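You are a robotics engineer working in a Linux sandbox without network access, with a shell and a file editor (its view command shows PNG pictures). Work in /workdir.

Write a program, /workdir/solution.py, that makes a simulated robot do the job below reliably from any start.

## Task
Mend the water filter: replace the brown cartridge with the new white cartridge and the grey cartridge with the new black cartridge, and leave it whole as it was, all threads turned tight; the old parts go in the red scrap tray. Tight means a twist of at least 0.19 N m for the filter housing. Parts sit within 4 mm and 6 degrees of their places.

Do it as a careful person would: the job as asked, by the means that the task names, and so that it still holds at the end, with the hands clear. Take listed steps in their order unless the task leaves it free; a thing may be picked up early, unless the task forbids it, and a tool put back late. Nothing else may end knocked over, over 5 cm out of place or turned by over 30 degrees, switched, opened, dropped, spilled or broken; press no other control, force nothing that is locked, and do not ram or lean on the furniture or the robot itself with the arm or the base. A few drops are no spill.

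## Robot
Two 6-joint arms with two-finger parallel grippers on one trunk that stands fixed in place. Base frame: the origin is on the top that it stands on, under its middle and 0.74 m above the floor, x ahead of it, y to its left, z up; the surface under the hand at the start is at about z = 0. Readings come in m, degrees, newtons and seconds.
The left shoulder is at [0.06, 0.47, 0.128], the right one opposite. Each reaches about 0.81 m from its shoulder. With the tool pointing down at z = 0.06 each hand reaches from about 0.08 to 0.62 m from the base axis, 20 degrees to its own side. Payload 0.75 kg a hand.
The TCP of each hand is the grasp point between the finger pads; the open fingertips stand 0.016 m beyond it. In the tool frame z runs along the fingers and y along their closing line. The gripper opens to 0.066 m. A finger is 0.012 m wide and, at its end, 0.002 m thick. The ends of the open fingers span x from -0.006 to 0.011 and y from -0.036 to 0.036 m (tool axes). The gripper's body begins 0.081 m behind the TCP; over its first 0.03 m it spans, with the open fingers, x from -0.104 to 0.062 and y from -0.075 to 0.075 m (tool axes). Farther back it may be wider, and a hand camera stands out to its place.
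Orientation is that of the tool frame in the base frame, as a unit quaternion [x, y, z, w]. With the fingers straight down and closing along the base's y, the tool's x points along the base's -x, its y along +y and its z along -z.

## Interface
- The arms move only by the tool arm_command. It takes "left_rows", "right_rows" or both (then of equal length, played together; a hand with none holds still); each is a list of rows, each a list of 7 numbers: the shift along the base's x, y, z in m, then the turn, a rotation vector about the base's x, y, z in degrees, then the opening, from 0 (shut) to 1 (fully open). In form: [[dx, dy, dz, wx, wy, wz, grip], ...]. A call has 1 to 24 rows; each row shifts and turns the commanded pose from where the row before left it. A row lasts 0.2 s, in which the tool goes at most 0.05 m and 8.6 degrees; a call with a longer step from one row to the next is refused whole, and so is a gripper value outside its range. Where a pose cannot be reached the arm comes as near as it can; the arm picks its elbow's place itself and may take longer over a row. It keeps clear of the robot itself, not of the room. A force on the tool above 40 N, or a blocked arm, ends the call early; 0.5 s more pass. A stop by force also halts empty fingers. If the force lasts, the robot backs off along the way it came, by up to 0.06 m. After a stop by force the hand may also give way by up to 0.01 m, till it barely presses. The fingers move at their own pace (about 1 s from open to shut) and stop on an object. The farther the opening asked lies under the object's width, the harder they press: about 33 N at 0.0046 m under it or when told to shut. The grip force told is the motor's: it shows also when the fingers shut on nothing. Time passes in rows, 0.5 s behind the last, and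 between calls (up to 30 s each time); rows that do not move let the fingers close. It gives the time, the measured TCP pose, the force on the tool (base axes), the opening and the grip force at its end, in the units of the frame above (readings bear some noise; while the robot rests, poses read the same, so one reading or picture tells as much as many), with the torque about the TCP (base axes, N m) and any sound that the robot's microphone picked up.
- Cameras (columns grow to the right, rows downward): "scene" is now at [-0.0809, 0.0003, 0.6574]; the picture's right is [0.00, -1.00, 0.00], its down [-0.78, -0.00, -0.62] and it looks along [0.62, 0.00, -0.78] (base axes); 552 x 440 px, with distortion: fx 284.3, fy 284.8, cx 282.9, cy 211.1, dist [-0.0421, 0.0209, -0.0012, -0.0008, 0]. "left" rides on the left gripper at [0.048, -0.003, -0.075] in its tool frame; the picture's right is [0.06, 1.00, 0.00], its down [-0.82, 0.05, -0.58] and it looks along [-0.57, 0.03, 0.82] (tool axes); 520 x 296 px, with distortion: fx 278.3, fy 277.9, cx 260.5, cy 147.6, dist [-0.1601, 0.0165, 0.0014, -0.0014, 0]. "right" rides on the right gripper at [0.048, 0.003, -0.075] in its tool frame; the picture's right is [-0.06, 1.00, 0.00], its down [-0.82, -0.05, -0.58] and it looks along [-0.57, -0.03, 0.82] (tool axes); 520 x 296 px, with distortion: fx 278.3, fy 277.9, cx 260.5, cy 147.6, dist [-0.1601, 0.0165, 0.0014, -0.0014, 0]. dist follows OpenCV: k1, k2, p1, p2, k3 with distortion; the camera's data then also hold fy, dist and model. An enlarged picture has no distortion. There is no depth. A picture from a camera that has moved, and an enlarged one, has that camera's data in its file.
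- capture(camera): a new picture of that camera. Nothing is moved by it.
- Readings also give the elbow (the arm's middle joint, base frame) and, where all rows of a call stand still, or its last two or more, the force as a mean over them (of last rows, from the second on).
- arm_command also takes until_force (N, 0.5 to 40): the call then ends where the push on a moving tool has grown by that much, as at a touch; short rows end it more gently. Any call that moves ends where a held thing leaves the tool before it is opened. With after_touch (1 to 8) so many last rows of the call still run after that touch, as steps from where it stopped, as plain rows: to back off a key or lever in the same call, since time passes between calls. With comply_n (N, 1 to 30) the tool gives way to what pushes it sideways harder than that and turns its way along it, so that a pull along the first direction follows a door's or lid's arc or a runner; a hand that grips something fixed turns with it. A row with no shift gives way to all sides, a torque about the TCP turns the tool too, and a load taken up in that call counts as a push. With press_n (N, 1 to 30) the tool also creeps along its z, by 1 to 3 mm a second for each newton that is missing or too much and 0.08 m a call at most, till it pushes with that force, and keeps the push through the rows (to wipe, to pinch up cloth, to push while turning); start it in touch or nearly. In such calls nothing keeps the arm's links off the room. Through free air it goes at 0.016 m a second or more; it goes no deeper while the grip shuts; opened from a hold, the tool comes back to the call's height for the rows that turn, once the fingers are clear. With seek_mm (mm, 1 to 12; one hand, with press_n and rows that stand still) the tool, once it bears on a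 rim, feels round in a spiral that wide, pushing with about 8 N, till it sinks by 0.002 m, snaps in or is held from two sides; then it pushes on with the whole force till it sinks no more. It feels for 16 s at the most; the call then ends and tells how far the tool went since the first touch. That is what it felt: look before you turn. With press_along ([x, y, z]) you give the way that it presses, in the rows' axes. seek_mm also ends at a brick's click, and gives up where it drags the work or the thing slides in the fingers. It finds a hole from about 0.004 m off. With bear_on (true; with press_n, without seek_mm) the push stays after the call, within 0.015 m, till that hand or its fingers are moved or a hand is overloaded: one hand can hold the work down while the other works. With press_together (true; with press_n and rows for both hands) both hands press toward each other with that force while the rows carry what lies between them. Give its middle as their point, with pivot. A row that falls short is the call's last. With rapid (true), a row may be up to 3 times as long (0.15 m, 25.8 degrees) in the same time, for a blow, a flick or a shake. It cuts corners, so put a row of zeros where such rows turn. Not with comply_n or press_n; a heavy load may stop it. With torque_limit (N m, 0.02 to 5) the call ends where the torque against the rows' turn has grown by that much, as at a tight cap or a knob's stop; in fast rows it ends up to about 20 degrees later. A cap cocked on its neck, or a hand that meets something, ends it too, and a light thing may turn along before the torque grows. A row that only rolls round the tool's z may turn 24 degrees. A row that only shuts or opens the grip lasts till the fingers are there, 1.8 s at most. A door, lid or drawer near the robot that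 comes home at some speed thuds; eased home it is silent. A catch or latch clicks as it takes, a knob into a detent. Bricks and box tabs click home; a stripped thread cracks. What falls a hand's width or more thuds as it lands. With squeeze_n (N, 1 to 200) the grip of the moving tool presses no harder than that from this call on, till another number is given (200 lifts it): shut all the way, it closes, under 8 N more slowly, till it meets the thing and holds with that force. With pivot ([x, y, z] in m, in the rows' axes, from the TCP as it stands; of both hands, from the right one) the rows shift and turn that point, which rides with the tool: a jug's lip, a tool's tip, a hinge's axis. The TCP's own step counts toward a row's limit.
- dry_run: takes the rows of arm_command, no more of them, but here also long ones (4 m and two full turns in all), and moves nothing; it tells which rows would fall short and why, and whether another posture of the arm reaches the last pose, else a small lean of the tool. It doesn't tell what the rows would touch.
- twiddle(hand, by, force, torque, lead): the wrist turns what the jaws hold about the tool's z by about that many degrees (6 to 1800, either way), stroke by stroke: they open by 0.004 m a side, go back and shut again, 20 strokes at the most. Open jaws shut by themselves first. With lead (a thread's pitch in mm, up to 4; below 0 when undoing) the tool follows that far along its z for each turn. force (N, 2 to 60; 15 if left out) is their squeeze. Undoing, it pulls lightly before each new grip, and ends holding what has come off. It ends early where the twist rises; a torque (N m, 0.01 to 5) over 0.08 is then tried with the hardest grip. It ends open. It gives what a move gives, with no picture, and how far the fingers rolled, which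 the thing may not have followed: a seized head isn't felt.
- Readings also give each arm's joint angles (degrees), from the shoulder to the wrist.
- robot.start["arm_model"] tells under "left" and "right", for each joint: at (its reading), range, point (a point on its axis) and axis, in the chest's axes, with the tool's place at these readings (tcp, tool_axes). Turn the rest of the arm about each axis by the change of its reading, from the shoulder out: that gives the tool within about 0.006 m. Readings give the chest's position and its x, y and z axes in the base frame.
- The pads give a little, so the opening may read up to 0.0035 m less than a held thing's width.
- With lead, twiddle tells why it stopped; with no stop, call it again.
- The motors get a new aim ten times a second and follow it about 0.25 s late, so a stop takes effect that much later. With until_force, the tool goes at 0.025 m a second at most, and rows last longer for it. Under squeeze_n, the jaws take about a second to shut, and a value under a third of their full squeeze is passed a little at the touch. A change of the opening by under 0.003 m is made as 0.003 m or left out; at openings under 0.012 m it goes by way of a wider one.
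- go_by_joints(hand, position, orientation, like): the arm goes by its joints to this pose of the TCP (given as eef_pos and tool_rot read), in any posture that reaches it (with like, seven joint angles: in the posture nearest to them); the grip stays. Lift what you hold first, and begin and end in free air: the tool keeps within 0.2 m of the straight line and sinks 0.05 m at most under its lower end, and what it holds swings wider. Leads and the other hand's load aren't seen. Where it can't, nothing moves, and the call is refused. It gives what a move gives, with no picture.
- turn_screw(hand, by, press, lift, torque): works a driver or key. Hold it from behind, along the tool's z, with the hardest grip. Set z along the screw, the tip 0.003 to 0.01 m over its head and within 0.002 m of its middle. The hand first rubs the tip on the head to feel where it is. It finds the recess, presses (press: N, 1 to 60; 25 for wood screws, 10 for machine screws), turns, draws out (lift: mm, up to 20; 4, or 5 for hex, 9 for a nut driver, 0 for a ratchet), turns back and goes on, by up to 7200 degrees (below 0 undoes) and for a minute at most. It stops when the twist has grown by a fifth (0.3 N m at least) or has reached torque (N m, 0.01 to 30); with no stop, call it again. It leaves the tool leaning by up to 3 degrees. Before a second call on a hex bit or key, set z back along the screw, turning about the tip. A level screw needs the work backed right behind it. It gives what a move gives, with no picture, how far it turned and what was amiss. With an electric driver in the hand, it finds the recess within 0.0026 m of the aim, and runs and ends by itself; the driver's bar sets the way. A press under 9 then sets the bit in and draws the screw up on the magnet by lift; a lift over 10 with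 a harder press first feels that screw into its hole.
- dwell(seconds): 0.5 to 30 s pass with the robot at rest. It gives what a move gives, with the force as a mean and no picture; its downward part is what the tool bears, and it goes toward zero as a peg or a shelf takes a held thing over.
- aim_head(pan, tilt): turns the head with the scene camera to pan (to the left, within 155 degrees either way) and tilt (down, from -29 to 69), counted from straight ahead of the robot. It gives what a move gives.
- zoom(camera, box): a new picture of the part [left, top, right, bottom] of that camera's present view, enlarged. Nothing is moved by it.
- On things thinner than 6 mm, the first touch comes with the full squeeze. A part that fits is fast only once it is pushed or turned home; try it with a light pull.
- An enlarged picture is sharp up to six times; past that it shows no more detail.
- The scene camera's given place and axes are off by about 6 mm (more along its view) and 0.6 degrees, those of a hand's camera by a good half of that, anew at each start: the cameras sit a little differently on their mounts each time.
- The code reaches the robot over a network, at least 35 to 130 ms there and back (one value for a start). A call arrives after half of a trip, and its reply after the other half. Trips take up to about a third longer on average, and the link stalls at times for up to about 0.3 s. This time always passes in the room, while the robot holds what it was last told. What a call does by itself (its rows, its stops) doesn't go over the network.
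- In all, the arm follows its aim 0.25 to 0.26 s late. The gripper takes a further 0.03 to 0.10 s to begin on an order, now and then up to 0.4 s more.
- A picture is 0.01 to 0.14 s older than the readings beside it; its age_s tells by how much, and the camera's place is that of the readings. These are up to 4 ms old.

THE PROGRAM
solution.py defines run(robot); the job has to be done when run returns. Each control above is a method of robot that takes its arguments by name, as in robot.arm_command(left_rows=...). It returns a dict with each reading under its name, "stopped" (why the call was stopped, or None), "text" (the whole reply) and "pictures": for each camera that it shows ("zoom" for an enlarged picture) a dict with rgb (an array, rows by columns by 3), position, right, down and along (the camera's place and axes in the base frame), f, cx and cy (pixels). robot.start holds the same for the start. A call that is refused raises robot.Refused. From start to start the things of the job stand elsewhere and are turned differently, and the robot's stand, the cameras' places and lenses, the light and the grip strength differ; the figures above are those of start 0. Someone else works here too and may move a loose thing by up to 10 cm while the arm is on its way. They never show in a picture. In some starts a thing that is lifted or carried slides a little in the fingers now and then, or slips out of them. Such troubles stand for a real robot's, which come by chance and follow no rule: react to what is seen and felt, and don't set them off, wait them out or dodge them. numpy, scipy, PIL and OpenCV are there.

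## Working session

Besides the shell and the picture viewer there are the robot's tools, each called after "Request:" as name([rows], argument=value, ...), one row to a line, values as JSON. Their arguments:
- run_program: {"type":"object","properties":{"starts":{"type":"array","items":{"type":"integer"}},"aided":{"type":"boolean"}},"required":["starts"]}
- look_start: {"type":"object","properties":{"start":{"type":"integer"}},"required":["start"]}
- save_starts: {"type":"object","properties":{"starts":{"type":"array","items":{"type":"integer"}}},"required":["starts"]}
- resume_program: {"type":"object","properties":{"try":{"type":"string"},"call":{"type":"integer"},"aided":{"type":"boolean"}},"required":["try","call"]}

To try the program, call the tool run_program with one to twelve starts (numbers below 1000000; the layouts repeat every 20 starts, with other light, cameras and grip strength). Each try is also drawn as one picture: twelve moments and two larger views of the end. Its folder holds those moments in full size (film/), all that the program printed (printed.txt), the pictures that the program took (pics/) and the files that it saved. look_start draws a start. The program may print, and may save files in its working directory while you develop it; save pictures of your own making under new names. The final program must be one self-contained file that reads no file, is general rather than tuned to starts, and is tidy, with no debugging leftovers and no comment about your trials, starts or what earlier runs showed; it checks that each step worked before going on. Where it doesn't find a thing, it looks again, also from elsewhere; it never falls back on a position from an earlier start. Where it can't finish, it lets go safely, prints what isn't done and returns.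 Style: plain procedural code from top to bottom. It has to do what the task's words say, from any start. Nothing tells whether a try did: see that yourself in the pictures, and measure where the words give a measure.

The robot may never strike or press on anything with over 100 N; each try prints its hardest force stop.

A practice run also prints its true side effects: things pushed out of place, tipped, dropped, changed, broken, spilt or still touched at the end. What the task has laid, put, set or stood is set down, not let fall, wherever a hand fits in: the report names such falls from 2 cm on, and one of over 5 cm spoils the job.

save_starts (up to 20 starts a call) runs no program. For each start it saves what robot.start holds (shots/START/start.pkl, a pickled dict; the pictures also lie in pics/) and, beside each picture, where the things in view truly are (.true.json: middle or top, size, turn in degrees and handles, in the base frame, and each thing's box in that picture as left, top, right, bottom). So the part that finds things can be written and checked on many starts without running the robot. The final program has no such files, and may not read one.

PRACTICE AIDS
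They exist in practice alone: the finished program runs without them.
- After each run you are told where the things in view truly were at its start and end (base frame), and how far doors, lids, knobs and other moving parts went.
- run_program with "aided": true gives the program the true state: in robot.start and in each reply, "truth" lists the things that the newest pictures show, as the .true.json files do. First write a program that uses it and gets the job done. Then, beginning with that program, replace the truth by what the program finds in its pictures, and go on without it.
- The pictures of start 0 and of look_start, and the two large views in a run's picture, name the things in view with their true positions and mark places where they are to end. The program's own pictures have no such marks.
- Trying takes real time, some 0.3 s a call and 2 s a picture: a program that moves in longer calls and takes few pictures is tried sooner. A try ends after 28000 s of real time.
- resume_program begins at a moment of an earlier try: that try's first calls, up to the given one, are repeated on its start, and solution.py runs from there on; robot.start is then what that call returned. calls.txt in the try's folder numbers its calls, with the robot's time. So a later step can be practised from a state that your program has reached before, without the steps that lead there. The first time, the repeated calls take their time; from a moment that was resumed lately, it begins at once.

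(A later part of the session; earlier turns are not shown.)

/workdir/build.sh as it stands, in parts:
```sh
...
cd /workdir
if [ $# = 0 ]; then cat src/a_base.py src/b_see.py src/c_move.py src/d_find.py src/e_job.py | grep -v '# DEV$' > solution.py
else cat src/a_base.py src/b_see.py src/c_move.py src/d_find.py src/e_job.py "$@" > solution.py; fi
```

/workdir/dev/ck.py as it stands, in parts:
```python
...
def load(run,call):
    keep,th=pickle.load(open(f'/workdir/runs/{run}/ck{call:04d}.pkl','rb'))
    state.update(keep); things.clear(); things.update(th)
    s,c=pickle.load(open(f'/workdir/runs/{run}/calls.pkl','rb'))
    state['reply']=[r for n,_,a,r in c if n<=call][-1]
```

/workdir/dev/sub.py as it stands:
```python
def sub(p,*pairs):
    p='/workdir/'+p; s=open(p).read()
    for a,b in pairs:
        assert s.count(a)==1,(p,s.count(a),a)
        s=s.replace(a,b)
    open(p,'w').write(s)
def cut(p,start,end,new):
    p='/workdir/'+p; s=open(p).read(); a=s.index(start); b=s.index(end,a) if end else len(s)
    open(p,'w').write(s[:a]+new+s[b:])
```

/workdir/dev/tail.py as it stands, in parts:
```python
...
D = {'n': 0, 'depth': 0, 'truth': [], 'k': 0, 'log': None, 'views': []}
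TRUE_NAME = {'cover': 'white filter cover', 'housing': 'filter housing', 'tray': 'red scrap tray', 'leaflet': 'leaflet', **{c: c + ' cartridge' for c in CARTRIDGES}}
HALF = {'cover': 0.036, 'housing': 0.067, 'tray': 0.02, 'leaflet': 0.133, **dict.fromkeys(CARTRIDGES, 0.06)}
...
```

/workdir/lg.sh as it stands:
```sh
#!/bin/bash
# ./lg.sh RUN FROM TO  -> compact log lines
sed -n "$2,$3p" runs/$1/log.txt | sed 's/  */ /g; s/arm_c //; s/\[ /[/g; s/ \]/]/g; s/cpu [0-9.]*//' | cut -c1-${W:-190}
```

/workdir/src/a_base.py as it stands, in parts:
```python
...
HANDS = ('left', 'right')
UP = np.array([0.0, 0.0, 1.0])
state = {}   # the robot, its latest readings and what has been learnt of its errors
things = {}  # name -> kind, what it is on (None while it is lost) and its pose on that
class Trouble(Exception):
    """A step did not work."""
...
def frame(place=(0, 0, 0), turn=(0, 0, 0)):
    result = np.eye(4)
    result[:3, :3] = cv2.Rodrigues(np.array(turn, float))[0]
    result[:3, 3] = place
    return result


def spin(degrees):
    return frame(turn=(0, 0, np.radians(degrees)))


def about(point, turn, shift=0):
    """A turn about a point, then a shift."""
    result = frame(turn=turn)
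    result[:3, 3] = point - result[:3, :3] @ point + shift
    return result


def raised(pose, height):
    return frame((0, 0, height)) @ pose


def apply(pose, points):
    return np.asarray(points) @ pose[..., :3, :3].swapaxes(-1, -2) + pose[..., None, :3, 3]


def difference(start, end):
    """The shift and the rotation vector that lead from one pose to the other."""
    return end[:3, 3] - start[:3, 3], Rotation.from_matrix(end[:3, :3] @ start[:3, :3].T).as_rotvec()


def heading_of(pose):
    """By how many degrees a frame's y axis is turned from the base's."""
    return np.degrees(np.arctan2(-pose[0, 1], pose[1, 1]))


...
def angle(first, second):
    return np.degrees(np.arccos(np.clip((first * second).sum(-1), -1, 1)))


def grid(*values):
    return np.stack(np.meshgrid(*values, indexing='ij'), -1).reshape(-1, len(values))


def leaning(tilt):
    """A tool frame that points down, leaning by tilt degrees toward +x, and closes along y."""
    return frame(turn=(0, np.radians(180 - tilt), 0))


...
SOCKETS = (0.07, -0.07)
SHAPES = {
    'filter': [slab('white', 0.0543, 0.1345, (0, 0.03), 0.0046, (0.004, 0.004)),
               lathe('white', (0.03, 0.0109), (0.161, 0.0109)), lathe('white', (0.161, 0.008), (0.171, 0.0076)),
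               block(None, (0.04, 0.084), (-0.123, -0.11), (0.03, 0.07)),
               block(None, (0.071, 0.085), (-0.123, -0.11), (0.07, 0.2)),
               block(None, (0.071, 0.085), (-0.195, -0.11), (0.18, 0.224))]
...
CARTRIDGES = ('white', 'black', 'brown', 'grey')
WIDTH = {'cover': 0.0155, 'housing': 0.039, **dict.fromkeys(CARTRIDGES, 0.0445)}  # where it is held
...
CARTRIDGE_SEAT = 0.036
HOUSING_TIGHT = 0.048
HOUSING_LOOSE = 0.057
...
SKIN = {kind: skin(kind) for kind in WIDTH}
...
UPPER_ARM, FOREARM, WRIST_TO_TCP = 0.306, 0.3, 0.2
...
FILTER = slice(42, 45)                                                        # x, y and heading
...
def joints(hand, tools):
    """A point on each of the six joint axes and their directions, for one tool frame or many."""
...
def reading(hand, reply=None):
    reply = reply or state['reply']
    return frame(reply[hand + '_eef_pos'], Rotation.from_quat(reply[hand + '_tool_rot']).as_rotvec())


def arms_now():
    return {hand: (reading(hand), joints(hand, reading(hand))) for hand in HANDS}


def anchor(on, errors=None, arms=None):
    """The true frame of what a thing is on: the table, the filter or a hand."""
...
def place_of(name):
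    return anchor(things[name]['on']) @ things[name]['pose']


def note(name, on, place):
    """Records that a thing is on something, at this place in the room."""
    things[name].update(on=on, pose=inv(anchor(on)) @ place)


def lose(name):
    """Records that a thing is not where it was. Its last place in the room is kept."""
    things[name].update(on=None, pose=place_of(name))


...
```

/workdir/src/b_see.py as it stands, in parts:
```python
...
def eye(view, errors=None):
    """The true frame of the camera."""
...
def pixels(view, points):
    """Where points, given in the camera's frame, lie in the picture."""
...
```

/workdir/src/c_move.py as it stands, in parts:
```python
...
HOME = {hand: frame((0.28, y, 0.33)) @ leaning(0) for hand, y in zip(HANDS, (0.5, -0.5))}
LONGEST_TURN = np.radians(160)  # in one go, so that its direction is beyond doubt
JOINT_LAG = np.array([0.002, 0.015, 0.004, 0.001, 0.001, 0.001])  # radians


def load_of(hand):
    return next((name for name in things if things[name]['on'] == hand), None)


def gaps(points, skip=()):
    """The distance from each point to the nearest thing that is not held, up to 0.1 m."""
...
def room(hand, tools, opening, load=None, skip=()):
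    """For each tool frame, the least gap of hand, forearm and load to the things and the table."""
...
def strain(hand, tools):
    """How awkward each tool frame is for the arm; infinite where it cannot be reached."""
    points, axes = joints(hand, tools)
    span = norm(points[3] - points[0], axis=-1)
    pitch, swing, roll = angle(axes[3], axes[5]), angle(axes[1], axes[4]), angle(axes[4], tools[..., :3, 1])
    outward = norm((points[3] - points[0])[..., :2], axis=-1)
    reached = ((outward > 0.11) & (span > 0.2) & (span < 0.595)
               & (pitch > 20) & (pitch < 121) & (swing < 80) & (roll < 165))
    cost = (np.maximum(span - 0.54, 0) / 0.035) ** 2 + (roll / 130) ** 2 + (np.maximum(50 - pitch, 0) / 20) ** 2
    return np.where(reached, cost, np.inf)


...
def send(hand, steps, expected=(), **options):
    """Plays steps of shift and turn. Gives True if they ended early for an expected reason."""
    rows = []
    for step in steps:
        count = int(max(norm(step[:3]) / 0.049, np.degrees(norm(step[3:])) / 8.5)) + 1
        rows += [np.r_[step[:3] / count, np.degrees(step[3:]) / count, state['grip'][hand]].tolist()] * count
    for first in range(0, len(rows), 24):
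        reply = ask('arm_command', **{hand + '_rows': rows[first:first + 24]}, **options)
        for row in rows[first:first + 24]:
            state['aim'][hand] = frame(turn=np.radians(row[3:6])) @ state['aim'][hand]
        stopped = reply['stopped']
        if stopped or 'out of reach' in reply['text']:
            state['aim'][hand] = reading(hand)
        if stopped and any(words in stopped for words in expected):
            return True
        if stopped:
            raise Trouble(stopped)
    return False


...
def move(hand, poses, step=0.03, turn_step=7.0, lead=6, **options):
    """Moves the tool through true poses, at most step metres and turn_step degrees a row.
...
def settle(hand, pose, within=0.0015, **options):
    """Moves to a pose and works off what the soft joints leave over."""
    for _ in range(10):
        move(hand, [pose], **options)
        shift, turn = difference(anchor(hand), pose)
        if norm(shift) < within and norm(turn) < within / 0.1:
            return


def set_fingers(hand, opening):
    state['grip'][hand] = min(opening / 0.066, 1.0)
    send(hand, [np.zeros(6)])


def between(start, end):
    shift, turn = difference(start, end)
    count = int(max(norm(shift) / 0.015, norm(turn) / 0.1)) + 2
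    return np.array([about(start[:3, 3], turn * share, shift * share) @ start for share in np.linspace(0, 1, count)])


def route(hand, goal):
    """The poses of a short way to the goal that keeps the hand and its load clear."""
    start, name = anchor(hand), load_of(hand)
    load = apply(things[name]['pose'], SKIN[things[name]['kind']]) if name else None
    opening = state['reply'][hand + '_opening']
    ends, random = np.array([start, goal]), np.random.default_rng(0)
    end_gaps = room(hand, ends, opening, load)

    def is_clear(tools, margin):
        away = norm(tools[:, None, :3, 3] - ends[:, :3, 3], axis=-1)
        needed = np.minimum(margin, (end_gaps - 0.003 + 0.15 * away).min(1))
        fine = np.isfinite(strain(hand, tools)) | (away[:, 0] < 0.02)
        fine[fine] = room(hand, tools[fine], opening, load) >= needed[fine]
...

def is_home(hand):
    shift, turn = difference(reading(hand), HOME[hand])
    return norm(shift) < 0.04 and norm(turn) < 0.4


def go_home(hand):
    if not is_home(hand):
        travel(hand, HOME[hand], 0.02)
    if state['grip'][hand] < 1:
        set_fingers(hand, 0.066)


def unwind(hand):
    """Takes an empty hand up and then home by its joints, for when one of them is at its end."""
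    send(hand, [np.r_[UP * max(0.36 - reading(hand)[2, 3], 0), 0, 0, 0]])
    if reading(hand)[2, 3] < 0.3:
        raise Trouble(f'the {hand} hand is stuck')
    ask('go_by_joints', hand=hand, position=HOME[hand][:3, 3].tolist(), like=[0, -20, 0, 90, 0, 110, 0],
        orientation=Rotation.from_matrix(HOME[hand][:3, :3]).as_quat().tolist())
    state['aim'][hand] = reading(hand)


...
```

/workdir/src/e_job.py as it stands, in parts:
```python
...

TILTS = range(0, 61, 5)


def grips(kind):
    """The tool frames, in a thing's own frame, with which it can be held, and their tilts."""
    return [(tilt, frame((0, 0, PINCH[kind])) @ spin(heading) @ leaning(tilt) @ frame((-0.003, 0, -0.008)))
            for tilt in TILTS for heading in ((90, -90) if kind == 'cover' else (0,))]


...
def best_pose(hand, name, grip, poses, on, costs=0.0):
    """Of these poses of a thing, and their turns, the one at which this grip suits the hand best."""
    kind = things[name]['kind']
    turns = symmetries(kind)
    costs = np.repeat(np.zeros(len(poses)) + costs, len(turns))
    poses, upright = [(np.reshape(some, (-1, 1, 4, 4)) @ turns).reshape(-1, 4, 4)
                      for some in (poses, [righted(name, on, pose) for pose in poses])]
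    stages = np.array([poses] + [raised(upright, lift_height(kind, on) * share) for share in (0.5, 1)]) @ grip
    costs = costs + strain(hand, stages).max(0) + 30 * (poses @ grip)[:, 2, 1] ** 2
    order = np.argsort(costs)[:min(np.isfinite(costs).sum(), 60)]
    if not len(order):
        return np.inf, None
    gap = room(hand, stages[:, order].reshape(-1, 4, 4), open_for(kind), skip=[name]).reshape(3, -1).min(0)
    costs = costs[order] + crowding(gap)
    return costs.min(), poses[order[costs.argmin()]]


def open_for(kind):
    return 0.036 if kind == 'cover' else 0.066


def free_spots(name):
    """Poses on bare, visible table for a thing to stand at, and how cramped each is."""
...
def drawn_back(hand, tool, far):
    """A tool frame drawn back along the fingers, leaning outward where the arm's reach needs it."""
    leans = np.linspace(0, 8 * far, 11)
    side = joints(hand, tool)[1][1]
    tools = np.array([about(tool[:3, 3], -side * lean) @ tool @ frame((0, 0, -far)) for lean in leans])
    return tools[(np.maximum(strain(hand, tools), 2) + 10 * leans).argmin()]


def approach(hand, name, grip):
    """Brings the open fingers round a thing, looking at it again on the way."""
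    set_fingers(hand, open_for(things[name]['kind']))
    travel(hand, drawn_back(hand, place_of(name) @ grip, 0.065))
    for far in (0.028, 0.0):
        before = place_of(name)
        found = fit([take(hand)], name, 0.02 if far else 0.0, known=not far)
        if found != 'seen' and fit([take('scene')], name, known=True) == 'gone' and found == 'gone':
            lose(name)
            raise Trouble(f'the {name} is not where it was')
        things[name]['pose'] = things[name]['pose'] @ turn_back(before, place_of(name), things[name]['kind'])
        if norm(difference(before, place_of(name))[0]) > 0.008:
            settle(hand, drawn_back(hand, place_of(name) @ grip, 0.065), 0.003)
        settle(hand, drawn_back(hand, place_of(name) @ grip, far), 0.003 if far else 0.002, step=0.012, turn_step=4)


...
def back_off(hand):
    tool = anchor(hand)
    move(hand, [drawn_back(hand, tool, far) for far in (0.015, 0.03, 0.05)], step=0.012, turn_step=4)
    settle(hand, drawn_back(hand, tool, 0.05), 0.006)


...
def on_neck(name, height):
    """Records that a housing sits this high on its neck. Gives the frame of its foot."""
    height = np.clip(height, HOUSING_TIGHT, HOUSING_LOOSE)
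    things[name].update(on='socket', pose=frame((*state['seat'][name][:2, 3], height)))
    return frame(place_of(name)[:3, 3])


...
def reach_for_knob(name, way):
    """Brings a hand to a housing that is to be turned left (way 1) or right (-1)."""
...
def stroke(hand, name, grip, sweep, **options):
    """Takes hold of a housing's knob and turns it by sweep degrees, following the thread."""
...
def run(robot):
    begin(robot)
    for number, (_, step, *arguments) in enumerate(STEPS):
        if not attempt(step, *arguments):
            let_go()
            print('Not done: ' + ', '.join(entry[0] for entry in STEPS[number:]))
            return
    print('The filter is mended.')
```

View /workdir/pics/z.png

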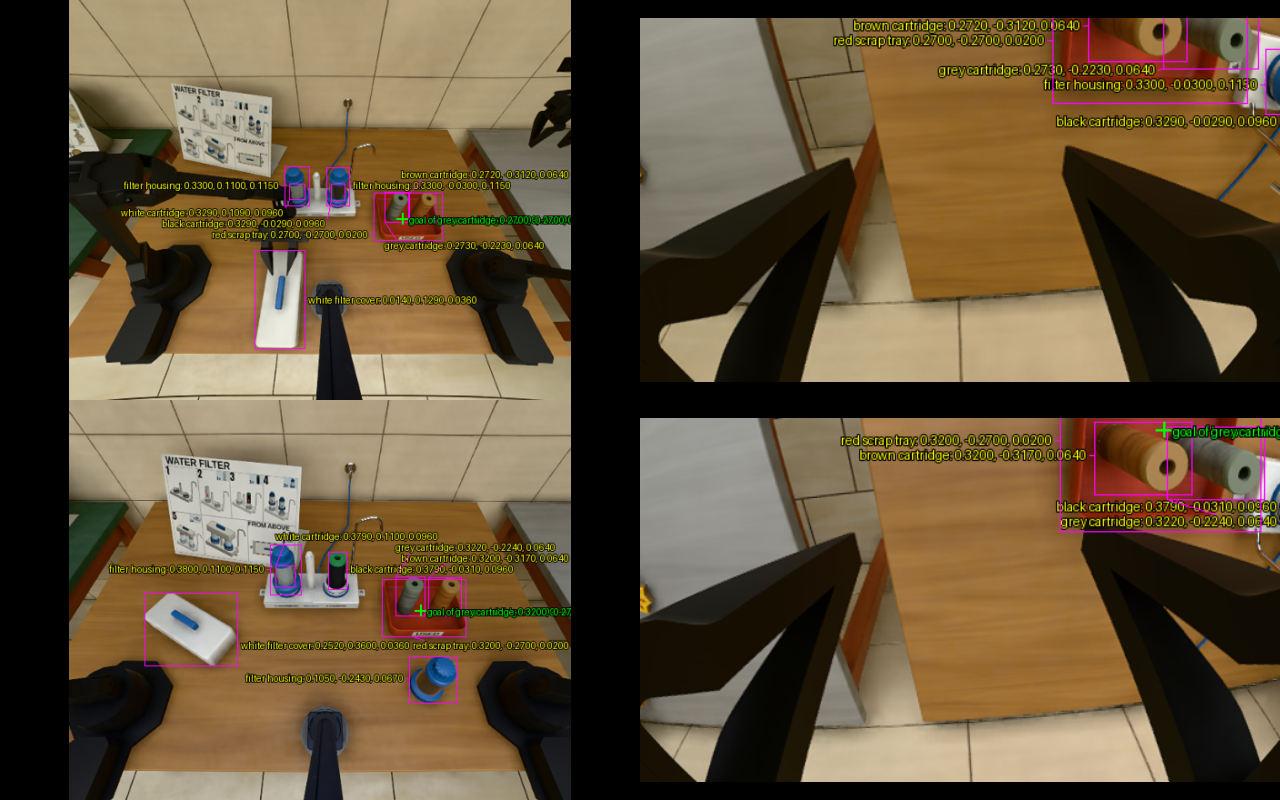

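```bash
cd /workdir && n=$(grep -n "STEP \[10\]" runs/036_start71/log.txt | cut -d: -f1); W=150 ./lg.sh 036_start71 $((n+62)) $((n+135)) | grep -v "^ FIT.*\['scene'\] -> seen" | grep -v "^ #" ; cat dev/replay.py | head -30
```

```text
 > pick left cover (call 876)
 > approach left cover (call 876)
 > travel left (call 877)
 < travel  
 FIT297 cover table ['left'] -> seen m/v/w 73/103/133 sur 0 c=[0.019 0.1288 0.036] tilt=0.0 yaw=89.2 
 FIT298 cover table ['left'] -> seen m/v/w 103/145/197 sur 0 c=[0.0192 0.1287 0.036] tilt=0.0 yaw=89.2 
 < approach  c=[0.0192 0.1287 0.036] tilt=0.0 yaw=89.2
 > grasp left cover (call 885)
 < grasp  c=[0.0192 0.1287 0.036] tilt=0.0 yaw=89.2
 > comes_up left cover 36 (call 886)
 < comes_up  True c=[0.0163 0.1338 0.0457] tilt=2.1 yaw=89.2
 > inspect left cover (call 895)
 FIT299 cover left ['left', 'sceneZ'] -> seen m/v/w 224/281/458 sur 1 c=[0.0183 0.1286 0.0864] tilt=0.7 yaw=89.1 
 < inspect  c=[0.0183 0.1286 0.0864] tilt=0.7 yaw=89.1
 < pick  c=[0.0183 0.1286 0.0864] tilt=0.7 yaw=89.1
 > put left cover seat (call 897)
 > carry left cover seat (call 897)
 > travel left 0.003 (call 897)
 ! travel TROUBLE the left hand finds no clear way
 ! carry TROUBLE the left hand finds no clear way
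 ! put TROUBLE the left hand finds no clear way
! bring TROUBLE the left hand finds no clear way
> recover (call 897)
 > put left cover table (call 898)
 > carry left cover table (call 898)
 > travel left 0.003 (call 898)
 ! travel TROUBLE the left hand finds no clear way
 ! carry TROUBLE the left hand finds no clear way
 ! put TROUBLE the left hand finds no clear way
 > put left cover table (call 899)
 > carry left cover table (call 899)
 > travel left 0.003 (call 899)
 ! travel TROUBLE the left hand finds no clear way
 ! carry TROUBLE the left hand finds no clear way
 ! put TROUBLE the left hand finds no clear way
 > put left cover table (call 900)
 > carry left cover table (call 900)
 > travel left 0.003 (call 900)
 ! travel TROUBLE the left hand finds no clear way
 ! carry TROUBLE the left hand finds no clear way
 ! put TROUBLE the left hand finds no clear way
< recover  False
> lower left (call 900)
import sys, pickle, os, numpy as np, cv2, importlib.util
os.chdir('/workdir')
src = ''.join(open(f'src/{n}.py').read() for n in ('a_base', 'b_see', 'c_move', 'd_find', 'e_job')) + open('dev/tail.py').read()
exec(compile(src, 'sol', 'exec'), globals())
D['keep'] = False; D['log'] = sys.stdout
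def load(path):
    s = pickle.load(open(path, 'rb'))
    for v in s['views']: v['rgb'] = cv2.imdecode(v['rgb'], 1).astype(np.float32)
    things.clear(); things.update(s['things'])
    state.update(errors=s['errors'].copy(), doubt=s['doubt'].copy(), reply=s['reply'], shoulder=s['shoulder'], views={})
    D['truth'] = s['truth']
    return s
def refit(path):
    s = load(path)
    r = fit(s['views'], s['name'], *s['args'][0], **s['args'][1])
    return s, r
def sheet(ims, out, cols=2, width=1500):
    w = max(i.shape[1] for i in ims); h = max(i.shape[0] for i in ims)
    rows = (len(ims) + cols - 1) // cols
    M = np.zeros((h * rows, w * cols, 3), np.uint8)
    for k, im in enumerate(ims): M[(k // cols) * h:(k // cols) * h + im.shape[0], (k % cols) * w:(k % cols) * w + im.shape[1]] = im
    if M.shape[1] > width: M = cv2.resize(M, None, fx=width / M.shape[1], fy=width / M.shape[1], interpolation=cv2.INTER_AREA)
    cv2.imwrite(out, M[..., ::-1])
if __name__ == '__main__':
    ims = []
    run_dir = sys.argv[1]
    for k in sys.argv[2:]:
        s, r = refit(f'runs/{run_dir}/fit{int(k):03d}.pkl')
        for v in s['views']:
            im = overlay(v, [s['name']]); cv2.putText(im, f"{k} {s['name']} {r}", (5, 25), 0, 0.9, (255, 0, 0), 2); ims.append(im)
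```

```bash
cd /workdir && ls shots | head -30 | tr '\n' ' '; ls shots/0; python3 - <<'E'
import json,glob,pickle
f=glob.glob('/workdir/shots/0/**/*scene*.true.json',recursive=True); print(f); d=json.load(open(f[0])); print(str(d)[:600])
s=pickle.load(open('/workdir/runs/036_start71/fit296.pkl','rb')); print({k:(v['on'],v['pose'][:3,3].round(3)) for k,v in s['things'].items()}); print(s['shoulder']); 
s=pickle.load(open('/workdir/runs/036_start71/fit293.pkl','rb'));v=s['views'][0]; print(v['camera'],v['told'],v['f'],v['centre'])
E
```

```text
0 1 10 11 12 13 14 15 16 17 18 19 2 3 4 5 6 7 8 9 pics
start.pkl
['/workdir/shots/0/pics/000_scene.true.json']
{'time_s': 0.0, 'things': [{'name': 'white cartridge', 'centre': [0.144, 0.128, 0.06], 'size': [0.046, 0.044, 0.12], 'yaw': 6.0, 'tilt': 0, 'foot_top_z': [0.0, 0.12], 'box': [209, 279, 241, 320]}, {'name': 'black cartridge', 'centre': [0.356, 0.31, 0.06], 'size': [0.046, 0.044, 0.12], 'yaw': 30.0, 'tilt': 0, 'foot_top_z': [0.0, 0.12], 'box': [149, 198, 182, 240]}, {'name': 'filter housing', 'centre': [0.33, 0.16, 0.115], 'size': [0.079, 0.079, 0.134], 'yaw': -90.0, 'tilt': 0, 'foot_top_z': [0.048, 0.182], 'box': [207, 226, 239, 244]}, {'name': 'filter housing', 'centre': [0.33, 0.02, 0.115], '
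{'filter': ('filter', array([0., 0., 0.])), 'cover': ('table', array([0.023, 0.129, 0.   ])), 'tray': ('table', array([ 0.276, -0.273,  0.   ])), 'leaflet': ('table', array([0.608, 0.413, 0.   ])), 'robot': ('table', array([0., 0., 0.])), 'white cartridge': ('socket', array([0.001, 0.07 , 0.035])), 'black cartridge': ('socket', array([-0.001, -0.07 ,  0.036])), 'brown cartridge': ('table', array([ 0.276, -0.316,  0.004])), 'grey cartridge': ('table', array([ 0.278, -0.227,  0.004])), 'left housing': ('filter', array([0.   , 0.07 , 0.048])), 'right housing': ('filter', array([ 0.   , -0.07 ,  0.048]))}
{'left': array([0.06  , 0.47  , 0.1281]), 'right': array([ 0.06  , -0.47  ,  0.1281])}
scene [[ 1.500e-03 -8.088e-01  5.880e-01 -8.340e-02]
 [-1.000e+00 -1.200e-03  9.000e-04  1.000e-04]
 [ 0.000e+00 -5.880e-01 -8.088e-01  6.542e-01]
 [ 0.000e+00  0.000e+00  0.000e+00  1.000e+00]] [226.  226.4] [282.9 211.1]
```

```bash
cd /workdir && cat > dev/kin.py <<'E'
# kinematic dry run of the whole job: python3 dev/kin.py SRC FIRST COUNT [p_move p_fall]
import sys, os, pickle, json, time, traceback
os.environ['OMP_NUM_THREADS'] = os.environ['OPENBLAS_NUM_THREADS'] = '1'
import numpy as np, cv2
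cv2.setNumThreads(1)
os.chdir('/workdir'); SRC = sys.argv[1]
exec(compile(''.join(open(f'{SRC}/{n}.py').read() for n in ('a_base', 'b_see', 'c_move', 'd_find', 'e_job')), 'sol', 'exec'), globals())
np.set_printoptions(precision=3, suppress=True, linewidth=200)
JOINT_LAG = JOINT_LAG * 0
P_MOVE, P_FALL = [float(x) for x in (sys.argv[4:6] or (0.15, 0.05))]
W = {}
SNAP = pickle.load(open('runs/036_start71/fit293.pkl', 'rb')); VIEW = SNAP['views'][0]
def put_tool(hand, T):
    state['reply'][hand + '_eef_pos'] = T[:3, 3].copy(); state['reply'][hand + '_tool_rot'] = Rotation.from_matrix(T[:3, :3]).as_quat()
def true_joints(hand, T):
    p, a = joints(hand, T); w = p[3] - p[0]
    sg = lambda ax, u, v: np.degrees(np.arctan2(np.cross(u, v) @ ax, u @ v))
    return np.array([np.degrees(np.arctan2(w[1], w[0])), norm(w), sg(a[3], a[1], a[4]), angle(a[3], a[5]), sg(a[5], a[4], T[:3, 1]), norm(w[:2])])
def ask(control, **k):
    r = state['reply']; r['stopped'] = None; r['text'] = ''
    if control == 'go_by_joints': put_tool(k['hand'], HOME[k['hand']]); W['notes'].append('unwind')
    for hand in HANDS:
        rows = k.get(hand + '_rows', [])
        Ts = []
        for row in rows:
            T = reading(hand); N = about(T[:3, 3], np.radians(row[3:6]), np.array(row[:3])) @ T
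            a, b = true_joints(hand, T), true_joints(hand, N); W['rows'] += 1
            if abs(b[0]) > 175 or b[1] > 0.605 or b[3] > 126 or abs(b[4]) > 175 or abs(b - a)[[0, 2, 4]].max() > 60 or b[5] < 0.04:
                r['text'] = 'out of reach'; W['notes'].append(f'reach {b}'); break
            put_tool(hand, N); Ts.append(N)
        if Ts and W.get('travelling'):
            name = load_of(hand); load = apply(things[name]['pose'], SKIN[things[name]['kind']]) if name else None
            g = room(hand, np.array(Ts), r[hand + '_opening'], load).min(); W['gap'] = min(W['gap'], g)
        if rows:
            W['calls'] += 1; name = load_of(hand)
            r[hand + '_opening'] = rows[-1][6] * 0.066 if rows[-1][6] > 0 else W['width']
    return r
def take(camera):
    v = dict(VIEW, arms=arms_now()); im = np.full((440, 552, 3), (200, 200, 180), np.uint8); back = inv(v['told'])
    def fill(pts, c): cv2.fillConvexPoly(im, cv2.convexHull(np.round(pixels(v, apply(back, pts))).astype(np.int32)), c)
    if camera == 'scene':
        fill(grid(np.linspace(-0.11, 0.75, 9), np.linspace(-0.68, 0.68, 9), [0]), (170, 125, 70))
        for n, t in things.items():
            if t['on'] and t['on'] not in HANDS:
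                for part in SHAPES[t['kind']]:
                    pts = apply(place_of(n), part['corners']); fill(pts * (1, 1, 0.6 if pts[:, 2].max() > 0.5 else 1), (30, 30, 200))
    v['rgb'] = im.astype(np.float32); state['views'][camera] = v; return v
def enlarge(*a): return None
def fit(views, name, *a, **k): return 'gone' if W.get('gone') == name else 'seen'
def survey(): take('scene'); return []
def look_in_seat(name): pass
def locate(name):
    if not things[name]['on']: note(name, 'table', things[name]['pose']); W['gone'] = None
def displace(name, lying):
    P, kind = place_of(name), things[name]['kind']
    for _ in range(200):
        a = RNG.uniform(0, 2 * np.pi); d = RNG.uniform(0.05, 0.1) * np.array([np.cos(a), np.sin(a), 0])
        Q = frame(d) @ P
        if lying:
            R = frame((-0.06, 0, 0.022), (0, np.pi / 2, 0)) if kind in CARTRIDGES else frame((-0.067, 0, 0.0405), (0, np.pi / 2 + 0.094, 0))
            Q = frame(Q[:3, 3] * (1, 1, 0)) @ spin(RNG.uniform(0, 360)) @ R
        pts = apply(Q, SKIN[kind])
        if gaps(pts, [name]).min() > 0.012 and pts[:, 0].min() > -0.105 and abs(pts[:, 1]).max() < 0.67 and pts[:, 0].max() < 0.72:
            note(name, 'table', Q); W['notes'].append(f"{'fell' if lying else 'moved'} {name} {Q[:2, 3]}"); return True
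_settle, _travel, _approach = settle, travel, approach
def travel(hand, *a, **k):
    W['travelling'] = True
    try: return _travel(hand, *a, **k)
    finally: W['travelling'] = False
def approach(hand, name, grip):
    W['width'] = WIDTH[things[name]['kind']]
    if things[name]['on'] == 'table' and name not in W['hit'] and things[name]['pose'][2, 3] < 0.002:
        u = RNG.uniform()
        if u < P_MOVE + P_FALL * (name != 'cover'):
            travel(hand, drawn_back(hand, place_of(name) @ grip, 0.065))
            if displace(name, u > P_MOVE):
                W['hit'].add(name); lose(name); raise Trouble('moved')
    _approach(hand, name, grip)
def inspect(hand, name): pass
def comes_up(hand, name, n): return True
def lower(hand, pose): settle(hand, pose); state['heard'] += 'snap'; return 0.0
def bear(hand, n, until=None): pass
def thread_height(name): things[name]['on'] = 'socket'; return things[name]['pose'][2, 3]
def unscrew(name):
    hand, grip, sweep = reach_for_knob(name, 1); stroke(hand, name, grip, sweep); set_fingers(hand, 0.066); back_off(hand); on_neck(name, HOUSING_LOOSE)
def tighten(name):
    hand, grip, sweep = reach_for_knob(name, -1); stroke(hand, name, grip, sweep); set_fingers(hand, 0.066); on_neck(name, HOUSING_TIGHT); things[name]['on'] = 'filter'; back_off(hand); go_home(hand); return True
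def look_from(hand, tool): travel(hand, tool, 0.02)
def find_fingers(hand): pass
def find_filter():
    state['errors'][FILTER] = W['filter']
    for n in ('filter', 'cover', 'left housing', 'right housing'): things[n]['on'] = 'filter'
def look_round():
    for n, P in W['loose'].items():
        if not things[n]['on']: note(n, 'table', P)
def tell_cartridges_apart():
    for (old, new), side, y in zip([('brown cartridge', 'white cartridge'), ('grey cartridge', 'black cartridge')], HANDS, SOCKETS):
        state['seat'][old] = state['seat'][new] = frame((0, y, CARTRIDGE_SEAT)); state['under'][side + ' housing'] = new
        things[old].update(on='socket', pose=state['seat'][old])
_print = print
def print(*a):
    if a[0] != 'Trouble: moved': W['said'].append(a[0])
    if a[0].startswith(('Trouble', 'While')) and a[0] != 'Trouble: moved' and 'dump' not in W:
        W['dump'] = 1; pickle.dump(({k: v for k, v in state.items() if k != 'robot'}, things), open(f'/tmp/kin{W["seed"]}.pkl', 'wb'))
class Robot: pass
def trial(seed):
    global RNG
    RNG = np.random.default_rng(seed); k = seed % 20
    ts = {t['name']: t for t in json.load(open(f'shots/{k}/pics/000_scene.true.json'))['things'] if 'centre' in t}
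    robot = Robot(); robot.start = pickle.load(open(f'shots/{k}/start.pkl', 'rb')); state.clear(); things.clear(); W.clear()
    c = ts['white filter cover']['centre']
    at = lambda n, yaw=0: frame((*ts[n]['centre'][:2], 0)) @ spin(yaw)
    W.update(seed=seed, filter=(c[0], c[1], 0), notes=[], said=[], hit=set(), gap=1, rows=0, calls=0, width=0.04,
             loose={'tray': frame((c[0] - 0.06, c[1] - 0.31, 0)), 'leaflet': at('leaflet', ts['leaflet']['yaw'] + 90) if 'leaflet' in ts else frame((0.6, c[1] + 0.3, 0))})
    for n in ('white cartridge', 'black cartridge'): W['loose'][n] = at(n) if n in ts else frame((0.2, c[1] + 0.3, 0))
    t0 = time.process_time()
    try: run(robot)
    except Exception: W['said'].append(traceback.format_exc()[-700:])
    ok = W['said'][-1] == 'The filter is mended.'
    _print(seed, 'OK ' if ok else 'FAIL', 'cpu %.0f calls %d rows %d gap %.3f' % (time.process_time() - t0, W['calls'], W['rows'], W['gap']), '' if len(W['said']) == 1 else (list(dict.fromkeys(W['said']))[:3], len(W['said']), W['notes'][:6]), flush=True)
if __name__ == '__main__':
    for seed in range(int(sys.argv[2]), int(sys.argv[2]) + int(sys.argv[3])): trial(seed)
E
timeout 500 python3 dev/kin.py snap/src036 0 3 0.3 0.1 & timeout 500 python3 dev/kin.py snap/src036 10 3 0.3 0.1; wait
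```

```text
0 FAIL cpu 2 calls 13 rows 143 gap 0.046 (['Trouble: no hand can move the cover', 'Not done: taking the cover off, taking the left housing off, taking the right housing off, scrapping the brown cartridge, fitting the white cartridge, scrapping the grey cartridge, fitting the black cartridge, screwing the left housing on, screwing the right housing on, putting the cover on, checking on the brown cartridge, checking on the grey cartridge'], 6, [])
10 OK  cpu 27 calls 265 rows 1492 gap 0.016 
1 OK  cpu 43 calls 263 rows 1458 gap 0.016 
11 OK  cpu 23 calls 269 rows 1544 gap 0.016 
12 OK  cpu 24 calls 286 rows 1582 gap 0.016 
2 OK  cpu 50 calls 275 rows 1591 gap 0.014 
```

```bash
cd /workdir && cat > dev/kdbg.py <<'E'
import sys
seed = int(sys.argv[2]); sys.argv[2:] = []
__name__ = 'x'; exec(open('/workdir/dev/kin.py').read())
st, th = pickle.load(open(f'/tmp/kin{seed}.pkl', 'rb')); state.update(st); things.update(th); print = _print
for n in things: print(n, things[n]['on'], (place_of(n) if things[n]['on'] else things[n]['pose'])[:3, 3], round(heading_of(things[n]['pose'])))
for h in HANDS: print(h, reading(h)[:3, 3], true_joints(h, reading(h)))
E
python3 -c "
import sys; sys.argv=['', 'snap/src036', '0']; exec(open('dev/kdbg.py').read())
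print(len(free_spots('cover')[0]))
for h in HANDS: print([round(best_pose(h,'cover',g,[place_of('cover')],'socket')[0],1) for t,g in grips('cover')])
"; python3 -c "
import json
for t in json.load(open('/workdir/shots/0/pics/000_scene.true.json'))['things']: print(t['name'], t.get('centre'), t.get('yaw'))"
```

```text
filter filter [0.33 0.09 0.  ] 0
cover socket [0.33 0.09 0.14] 0
tray table [ 0.27 -0.22  0.  ] 0
leaflet table [0.569 0.396 0.   ] -10
robot table [0. 0. 0.] 0
white cartridge table [0.144 0.128 0.   ] 0
black cartridge table [0.356 0.31  0.   ] 0
brown cartridge None [0. 0. 0.] 0
grey cartridge None [0. 0. 0.] 0
left housing filter [0.33  0.16  0.048] 0
right housing filter [0.33  0.02  0.048] 0
left [0.28 0.5  0.33] [  7.813   0.459  -0.    109.902   7.813   0.222]
right [ 0.28 -0.5   0.33] [ -7.711   0.459   0.    109.904  -7.711   0.222]
0
[np.float64(2.5), np.float64(1.6), np.float64(3.3), np.float64(0.9), inf, np.float64(0.4), inf, np.float64(0.1), inf, np.float64(0.1), inf, np.float64(0.1), inf, np.float64(0.2), inf, np.float64(0.2), inf, np.float64(0.2), inf, np.float64(0.3), inf, np.float64(0.3), inf, np.float64(0.4), inf, np.float64(1.2)]
[inf, inf, inf, inf, inf, inf, inf, inf, inf, inf, inf, inf, inf, inf, inf, inf, np.float64(3.0), inf, np.float64(4.3), inf, np.float64(inf), inf, np.float64(inf), inf, np.float64(inf), inf]
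white cartridge [0.144, 0.128, 0.06] 6.0
black cartridge [0.356, 0.31, 0.06] 30.0
filter housing [0.33, 0.16, 0.115] -90.0
filter housing [0.33, 0.02, 0.115] -90.0
white filter cover [0.33, 0.09, 0.176] -90.0
brown cartridge [0.33, 0.16, 0.096] -90.0
grey cartridge [0.33, 0.02, 0.096] -90.0
red scrap tray None -90.0
leaflet [0.569, 0.396, 0.133] -100.0
red scrap tray [0.27, -0.22, 0.02] -90.0
```

```bash
cd /workdir && python3 -c "
import sys; sys.argv=['', 'snap/src036', '0']; exec(open('dev/kdbg.py').read())
cv2.imwrite('pics/z.png', np.hstack([state['bare view']['rgb'][...,::-1], cv2.imdecode(VIEW['rgb'],1)[...,::-1]]))
" >/dev/null
```

```text
[ WARN:0@0.269] global loadsave.cpp:1063 imwrite_ Unsupported depth image for selected encoder is fallbacked to CV_8U.
```

View /workdir/pics/z.png

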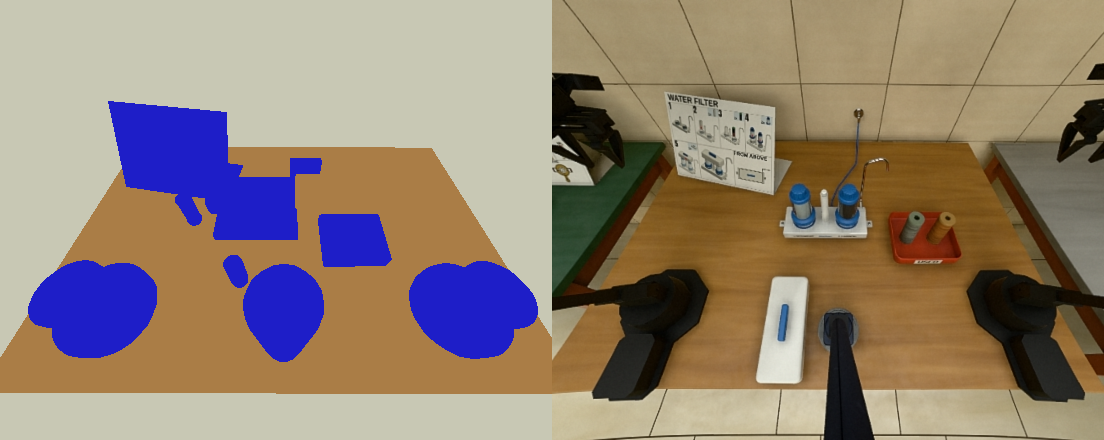

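```bash
cd /workdir && python3 - <<'E'
exec(open('/workdir/dev/sub.py').read())
sub('dev/kin.py',("if t['on'] and t['on'] not in HANDS:\n                for part","if t['on'] and t['on'] not in HANDS and n != 'robot':\n                for part"),
("    v['rgb'] = im.astype","    im[BLACK] = 20\n    v['rgb'] = im.astype"),
("np.linspace(-0.68, 0.68, 9)","W['filter'][1] - 0.04 + np.linspace(-0.62, 0.62, 9)"),
("def put_tool","BLACK = cv2.imdecode(VIEW['rgb'], 1).max(-1) < 75; BLACK[:260] = False\ndef put_tool"),
("abs(pts[:, 1]).max() < 0.67","abs(pts[:, 1] - W['filter'][1] + 0.04).max() < 0.62"),
("(list(dict.fromkeys(W['said']))[:3]","([x[:60] if 'Traceb' not in x and 'File' not in x else x for x in dict.fromkeys(W['said'])][:3]"))
E
(timeout 560 python3 dev/kin.py snap/src036 0 20 0.3 0.1 > /tmp/k0.txt &) ; timeout 560 python3 dev/kin.py snap/src036 20 20 0.3 0.1 > /tmp/k1.txt; cat /tmp/k0.txt /tmp/k1.txt | cut -c1-330 | grep -v "OK  cpu [0-9]* calls [0-9]* rows [0-9]* gap 0.0[1-9][0-9] $"; cat /tmp/k0.txt /tmp/k1.txt | wc -l
```

```text
8 FAIL cpu 31 calls 124 rows 796 gap 0.017 (['Trouble: no hand can move the white cartridge', 'Not done: fitting the white cartridge, scrapping the grey ca'], 5, ['fell white cartridge [0.292 0.039]'])
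14 FAIL cpu 23 calls 157 rows 976 gap 0.016 (['Trouble: no hand can move the black cartridge', 'Not done: fitting the black cartridge, screwing the left hou'], 5, ['fell black cartridge [0.243 0.147]'])
15 FAIL cpu 30 calls 176 rows 1013 gap 0.016 (['Trouble: no hand can move the left housing', 'Not done: screwing the left housing on, screwing the right h'], 5, ['fell left housing [0.465 0.269]'])
24 FAIL cpu 27 calls 129 rows 857 gap 0.014 (['Trouble: no hand can move the white cartridge', 'Not done: fitting the white cartridge, scrapping the grey ca'], 5, ['fell white cartridge [ 0.215 -0.008]'])
27 FAIL cpu 21 calls 159 rows 1017 gap 0.016 (['Trouble: no hand can move the black cartridge', 'Not done: fitting the black cartridge, screwing the left hou'], 5, ['fell black cartridge [0.229 0.163]'])
32 FAIL cpu 17 calls 146 rows 945 gap 0.018 (['Trouble: no hand can move the white cartridge', 'Not done: fitting the white cartridge, scrapping the grey ca'], 5, ['moved brown cartridge [ 0.098 -0.03 ]', 'fell white cartridge [0.29  0.237]'])
31
```

```bash
cd /workdir && python3 - <<'E'
exec(open('/workdir/dev/sub.py').read())
cut('src/c_move.py','def between(start, end):','def is_home','''def forearm_turns(wrists):
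    bearing, out, up = wrists.T
    span = np.hypot(out, up)
    droop = np.arccos(np.clip((FOREARM ** 2 + span ** 2 - UPPER_ARM ** 2) / (2 * FOREARM * span), -1, 1))
    return Rotation.from_euler('ZY', np.stack([bearing, np.arctan2(out, up) + droop], -1))


def postures_of(hand, tools):
    """For each tool frame, the wrist's bearing, distance and height from the shoulder, and its three angles."""
    x, y, up = (tools[:, :3, 3] - WRIST_TO_TCP * tools[:, :3, 2] - state['shoulder'][hand]).T
    wrists = np.stack([np.arctan2(y, x), np.hypot(x, y), up], -1)
    return np.hstack([wrists, (forearm_turns(wrists).inv() * Rotation.from_matrix(tools[:, :3, :3])).as_euler('ZYZ')])


def tools_at(hand, postures):
    bearing, out, up = postures[:, :3].T
    tools = np.tile(np.eye(4), (len(postures), 1, 1))
    tools[:, :3, :3] = (forearm_turns(postures[:, :3]) * Rotation.from_euler('ZYZ', postures[:, 3:])).as_matrix()
    tools[:, :3, 3] = (state['shoulder'][hand] + np.stack([out * np.cos(bearing), out * np.sin(bearing), up], -1)
                       + WRIST_TO_TCP * tools[:, :3, 2])
    return tools


def between(hand, start, end, spacing):
    """Tool frames along the even change from one posture to another, on which no joint meets its end."""
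    return tools_at(hand, np.linspace(start, end, int(norm((end - start) * LEVERS) / spacing) + 2))


def route(hand, goal):
    """The postures of a short way to the goal that keeps the hand and its load clear."""
    name, opening = load_of(hand), state['reply'][hand + '_opening']
    load = apply(things[name]['pose'], SKIN[things[name]['kind']]) if name else None
    ends = np.array([anchor(hand), goal])
    end_gaps = room(hand, ends, opening, load)

    def is_clear(tools, margin):
        away = norm(tools[:, None, :3, 3] - ends[:, :3, 3], axis=-1)
        return room(hand, tools, opening, load) >= np.minimum(margin, (end_gaps - 0.003 + 0.15 * away).min(1))

    first, last = postures_of(hand, ends)
    if is_clear(between(hand, first, last, 0.015), 0.03).all():
        return [first, last]
    shifts = [UP * height for height in (0.02, 0.05, 0.09, 0.14)] + list(RANDOM.normal(0.03 * UP, 0.06, (50, 3)))
    on_the_way = first + RANDOM.uniform(size=(500, 1)) * (last - first) + RANDOM.normal(0, 0.07 / LEVERS, (500, 6))
    tools = np.concatenate([[frame(shift) @ end for shift in shifts for end in ends],
                            raised(tools_at(hand, on_the_way), 0.06)])
    tools = tools[np.isfinite(strain(hand, tools))]
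    nodes = np.vstack([first, last, postures_of(hand, tools[is_clear(tools, 0.025)][:220])])
    for margin in (0.025, 0.012):
        lengths, proven = norm((nodes[:, None] - nodes) * LEVERS, axis=-1) + 0.04, set()
        for _ in range(500):
            before = dijkstra(lengths, indices=0, return_predecessors=True)[1]
            if before[1] < 0:
                break
            way = [1]
            while way[0]:
                way.insert(0, before[way[0]])
            for a, b in zip(way, way[1:]):
                if (a, b) not in proven and not is_clear(between(hand, nodes[a], nodes[b], 0.015), margin).all():
                    lengths[a, b] = lengths[b, a] = 0
                    break
                proven.add((a, b))
            else:
                return nodes[way]
    raise Trouble(f'the {hand} hand finds no clear way')


def travel(hand, goal, within=0.005):
    way = route(hand, goal)
    for start, end in zip(way, way[1:]):
        tools = between(hand, start, end, 0.028)
        move(hand, tools[1:], step=0.04, turn_step=8.4)
        settle(hand, tools[-1], within)


''')
sub('src/c_move.py',
("LONGEST_TURN = np.radians(160)  # in one go, so that its direction is beyond doubt\n",
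 "LEVERS = np.array([0.35, 1, 1, 0.25, 0.25, 0.2])  # metres of way for each part of a posture\n"),
("JOINT_LAG = np.array([0.002, 0.015, 0.004, 0.001, 0.001, 0.001])  # radians\n","JOINT_LAG = np.array([0.002, 0.015, 0.004, 0.001, 0.001, 0.001])  # radians\nRANDOM = np.random.default_rng(0)\n"),
("""    reached = ((outward > 0.11) & (span > 0.2)""","""    reached = ((outward > 0.1) & (span > 0.2)"""),
("""    cost = (np.maximum(span - 0.54, 0) / 0.035) ** 2 + (roll / 130) ** 2 + (np.maximum(50 - pitch, 0) / 20) ** 2
""","""    cost = ((np.maximum(span - 0.54, 0) / 0.035) ** 2 + (np.maximum(0.18 - outward, 0) / 0.04) ** 2
            + (roll / 130) ** 2 + (np.maximum(50 - pitch, 0) / 20) ** 2)
"""),
("""    for _ in range(10):
        move(hand, [pose], **options)
        shift, turn = difference(anchor(hand), pose)
        if norm(shift) < within and norm(turn) < within / 0.1:
            return
""","""    for _ in range(10):
        shift, turn = difference(anchor(hand), pose)
        if norm(shift) < within and norm(turn) < within / 0.1:
            return
        move(hand, [pose], **options)
"""))
sub('src/e_job.py',
("""    gap = room(hand, stages[:, order].reshape(-1, 4, 4), open_for(kind), skip=[name]).reshape(3, -1).min(0)
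""","""    tools = np.concatenate([*stages[:, order], stages[0, order] @ frame((0, 0, -APPROACH))])
    gap = room(hand, tools, open_for(kind), skip=[name]).reshape(4, -1).min(0)
"""),
("TILTS = range(0, 61, 5)\n","TILTS = range(0, 61, 5)\nAPPROACH = 0.065  # from how far back the fingers come straight at a thing\n"),
("    travel(hand, drawn_back(hand, place_of(name) @ grip, 0.065))","    travel(hand, drawn_back(hand, place_of(name) @ grip, APPROACH))"),
("grip, 0.065), 0.003)","grip, APPROACH), 0.003)"))
E
python3 -c "
import sys; sys.argv=['', 'src', '8']; exec(open('dev/kdbg.py').read())
T=np.array([frame((0.3,0.2,0.2))@spin(a)@leaning(t) for a,t in ((0,0),(50,20),(-120,40))]); P=postures_of('left',T); print(np.degrees(P[:,3:]), [true_joints('left',t) for t in T], abs(tools_at('left',P)-T).max())
" | tail -4
(timeout 560 python3 dev/kin.py src 0 20 0.4 0 > /tmp/k0.txt &) ; timeout 560 python3 dev/kin.py src 20 20 0.4 0 > /tmp/k1.txt; cat /tmp/k0.txt /tmp/k1.txt | cut -c1-330 | grep -v "OK  cpu [0-9]* calls [0-9]* rows [0-9]* gap 0.0[1-9][0-9] $"; cat /tmp/k0.txt /tmp/k1.txt | wc -l; head -3 /tmp/k0.txt
```

```text
right [ 0.28 -0.5   0.33] [ -7.74    0.459  -0.    109.888  -7.74    0.222]
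[[  -0.      84.748  -48.356]
 [  18.904   89.865 -109.846]
 [ -40.646   80.362  101.408]] [array([-48.356,   0.452,   0.   ,  84.748, -48.356,   0.361]), array([ -58.691,    0.458,   18.904,   89.865, -109.846,    0.377]), array([-27.525,   0.41 , -40.646,  80.362, 101.408,   0.343])] 2.498001805406602e-16
1 OK  cpu 75 calls 233 rows 1592 gap 0.014 (['Trouble: the right hand finds no clear way', 'The filter is mended.'], 2, ['moved left housing [ 0.222 -0.231]'])
2 OK  cpu 148 calls 272 rows 1916 gap 0.013 (['Trouble: the right hand finds no clear way', 'While freeing the hands: the right hand finds no clear way', 'The filter is mended.'], 4, ['moved white cartridge [0.087 0.11 ]', 'moved black cartridge [ 0.146 -0.122]', 'moved left housing [ 0.55  -0.368]', 'moved cover [ 0.054 -0.113]
4 FAIL cpu 150 calls 232 rows 1589 gap 0.013 (['Trouble: the right hand finds no clear way', 'While freeing the hands: the right hand finds no clear way', 'Not done: putting the cover on, checking on the brown cartri'], 5, ['moved right housing [ 0.046 -0.283]'])
5 OK  cpu 72 calls 236 rows 1655 gap 0.015 (['Trouble: the right hand finds no clear way', 'The filter is mended.'], 2, ['moved right housing [ 0.555 -0.247]'])
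21 OK  cpu 76 calls 233 rows 1595 gap 0.014 (['Trouble: the right hand finds no clear way', 'The filter is mended.'], 2, ['moved right housing [ 0.123 -0.133]'])
24 OK  cpu 77 calls 241 rows 1636 gap 0.016 (['Trouble: the right hand finds no clear way', 'While freeing the hands: the right hand finds no clear way', 'The filter is mended.'], 3, ['moved white cartridge [ 0.155 -0.011]'])
25 OK  cpu 65 calls 248 rows 1740 gap 0.015 (['Trouble: the right hand finds no clear way', 'The filter is mended.'], 2, ['moved white cartridge [0.483 0.033]', 'moved black cartridge [0.341 0.278]', 'moved cover [ 0.563 -0.363]'])
19
0 OK  cpu 42 calls 241 rows 1666 gap 0.015 
1 OK  cpu 75 calls 233 rows 1592 gap 0.014 (['Trouble: the right hand finds no clear way', 'The filter is mended.'], 2, ['moved left housing [ 0.222 -0.231]'])
2 OK  cpu 148 calls 272 rows 1916 gap 0.013 (['Trouble: the right hand finds no clear way', 'While freeing the hands: the right hand finds no clear way', 'The filter is mended.'], 4, ['moved white cartridge [0.087 0.11 ]', 'moved black cartridge [ 0.146 -0.122]', 'moved left housing [ 0.55  -0.368]', 'moved cover [ 0.054 -0.113]'])
```

```bash
cd /workdir && python3 - <<'E'
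exec(open('/workdir/dev/sub.py').read())
sub('dev/kin.py',("    try: return _travel(hand, *a, **k)\n","    state['last goal'] = (hand, a[0])\n    try: return _travel(hand, *a, **k)\n"))
E
for s in 1 5; do python3 dev/kin.py src $s 1 0.4 0 | cut -c1-100 & done; wait; for s in 1 5; do python3 -c "
import sys; sys.argv=['', 'src', '$s']; exec(open('dev/kdbg.py').read())
h,g=state['last goal']; name=load_of(h); load=apply(things[name]['pose'], SKIN[things[name]['kind']]) if name else None
print('goal',g[:3,3],true_joints(h,g),name, 'gaps',room(h,np.array([anchor(h),g]),0.04,load))
a,b=postures_of(h,np.array([anchor(h),g])); T=between(h,a,b,0.04); print(room(h,T,0.04,load))
"; done
```

```text
5 OK  cpu 52 calls 235 rows 1655 gap 0.011 
1 OK  cpu 84 calls 249 rows 1707 gap 0.015 (['Trouble: the right hand finds no clear way', 'The filt
filter filter [ 0.38 -0.11  0.  ] 0
cover right [ 0.55 -0.51  0.05] 90
tray table [ 0.32 -0.42  0.  ] 0
leaflet table [0.6  0.19 0.  ] 0
robot table [0. 0. 0.] 0
white cartridge socket [ 0.38  -0.04   0.036] -60
black cartridge socket [ 0.38  -0.18   0.036] 45
brown cartridge table [ 0.32  -0.465  0.004] 0
grey cartridge table [ 0.32  -0.375  0.004] 75
left housing filter [ 0.38  -0.04   0.048] 0
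right housing filter [ 0.38  -0.18   0.048] 0
left [0.28 0.5  0.33] [  7.791   0.459  -0.    109.85    7.791   0.222]
right [ 0.55  -0.511  0.126] [  1.29    0.526 -15.156  81.763  93.558   0.49 ]
goal [ 0.38  -0.109  0.276] [ 44.013   0.56   10.757  94.193 -44.198   0.445] cover gaps [0.05  0.018]
[ 0.05   0.054  0.055  0.054  0.031  0.019  0.01   0.004 -0.004 -0.007 -0.007 -0.007 -0.009 -0.002  0.004  0.018]
filter filter [ 0.33 -0.01  0.  ] 0
cover right [ 0.33 -0.01  0.2 ] 90
tray table [ 0.27 -0.32  0.  ] 0
leaflet table [0.6  0.29 0.  ] 0
robot table [0. 0. 0.] 0
white cartridge table [0.422 0.033 0.   ] 0
black cartridge table [0.281 0.277 0.   ] 0
brown cartridge None [0. 0. 0.] 0
grey cartridge None [0. 0. 0.] 0
left housing filter [0.33  0.06  0.048] 0
right housing filter [ 0.33  -0.08   0.048] 0
left [0.28 0.5  0.33] [  7.74    0.459  -0.    109.888   7.74    0.222]
right [ 0.33  -0.011  0.276] [ 54.225   0.567  14.383  84.036 -34.672   0.462]Traceback (most recent call last):
  File "<string>", line 3, in <module>
    h,g=state['last goal']; name=load_of(h); load=apply(things[name]['pose'], SKIN[things[name]['kind']]) if name else None
        ~~~~~^^^^^^^^^^^^^
KeyError: 'last goal'
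```

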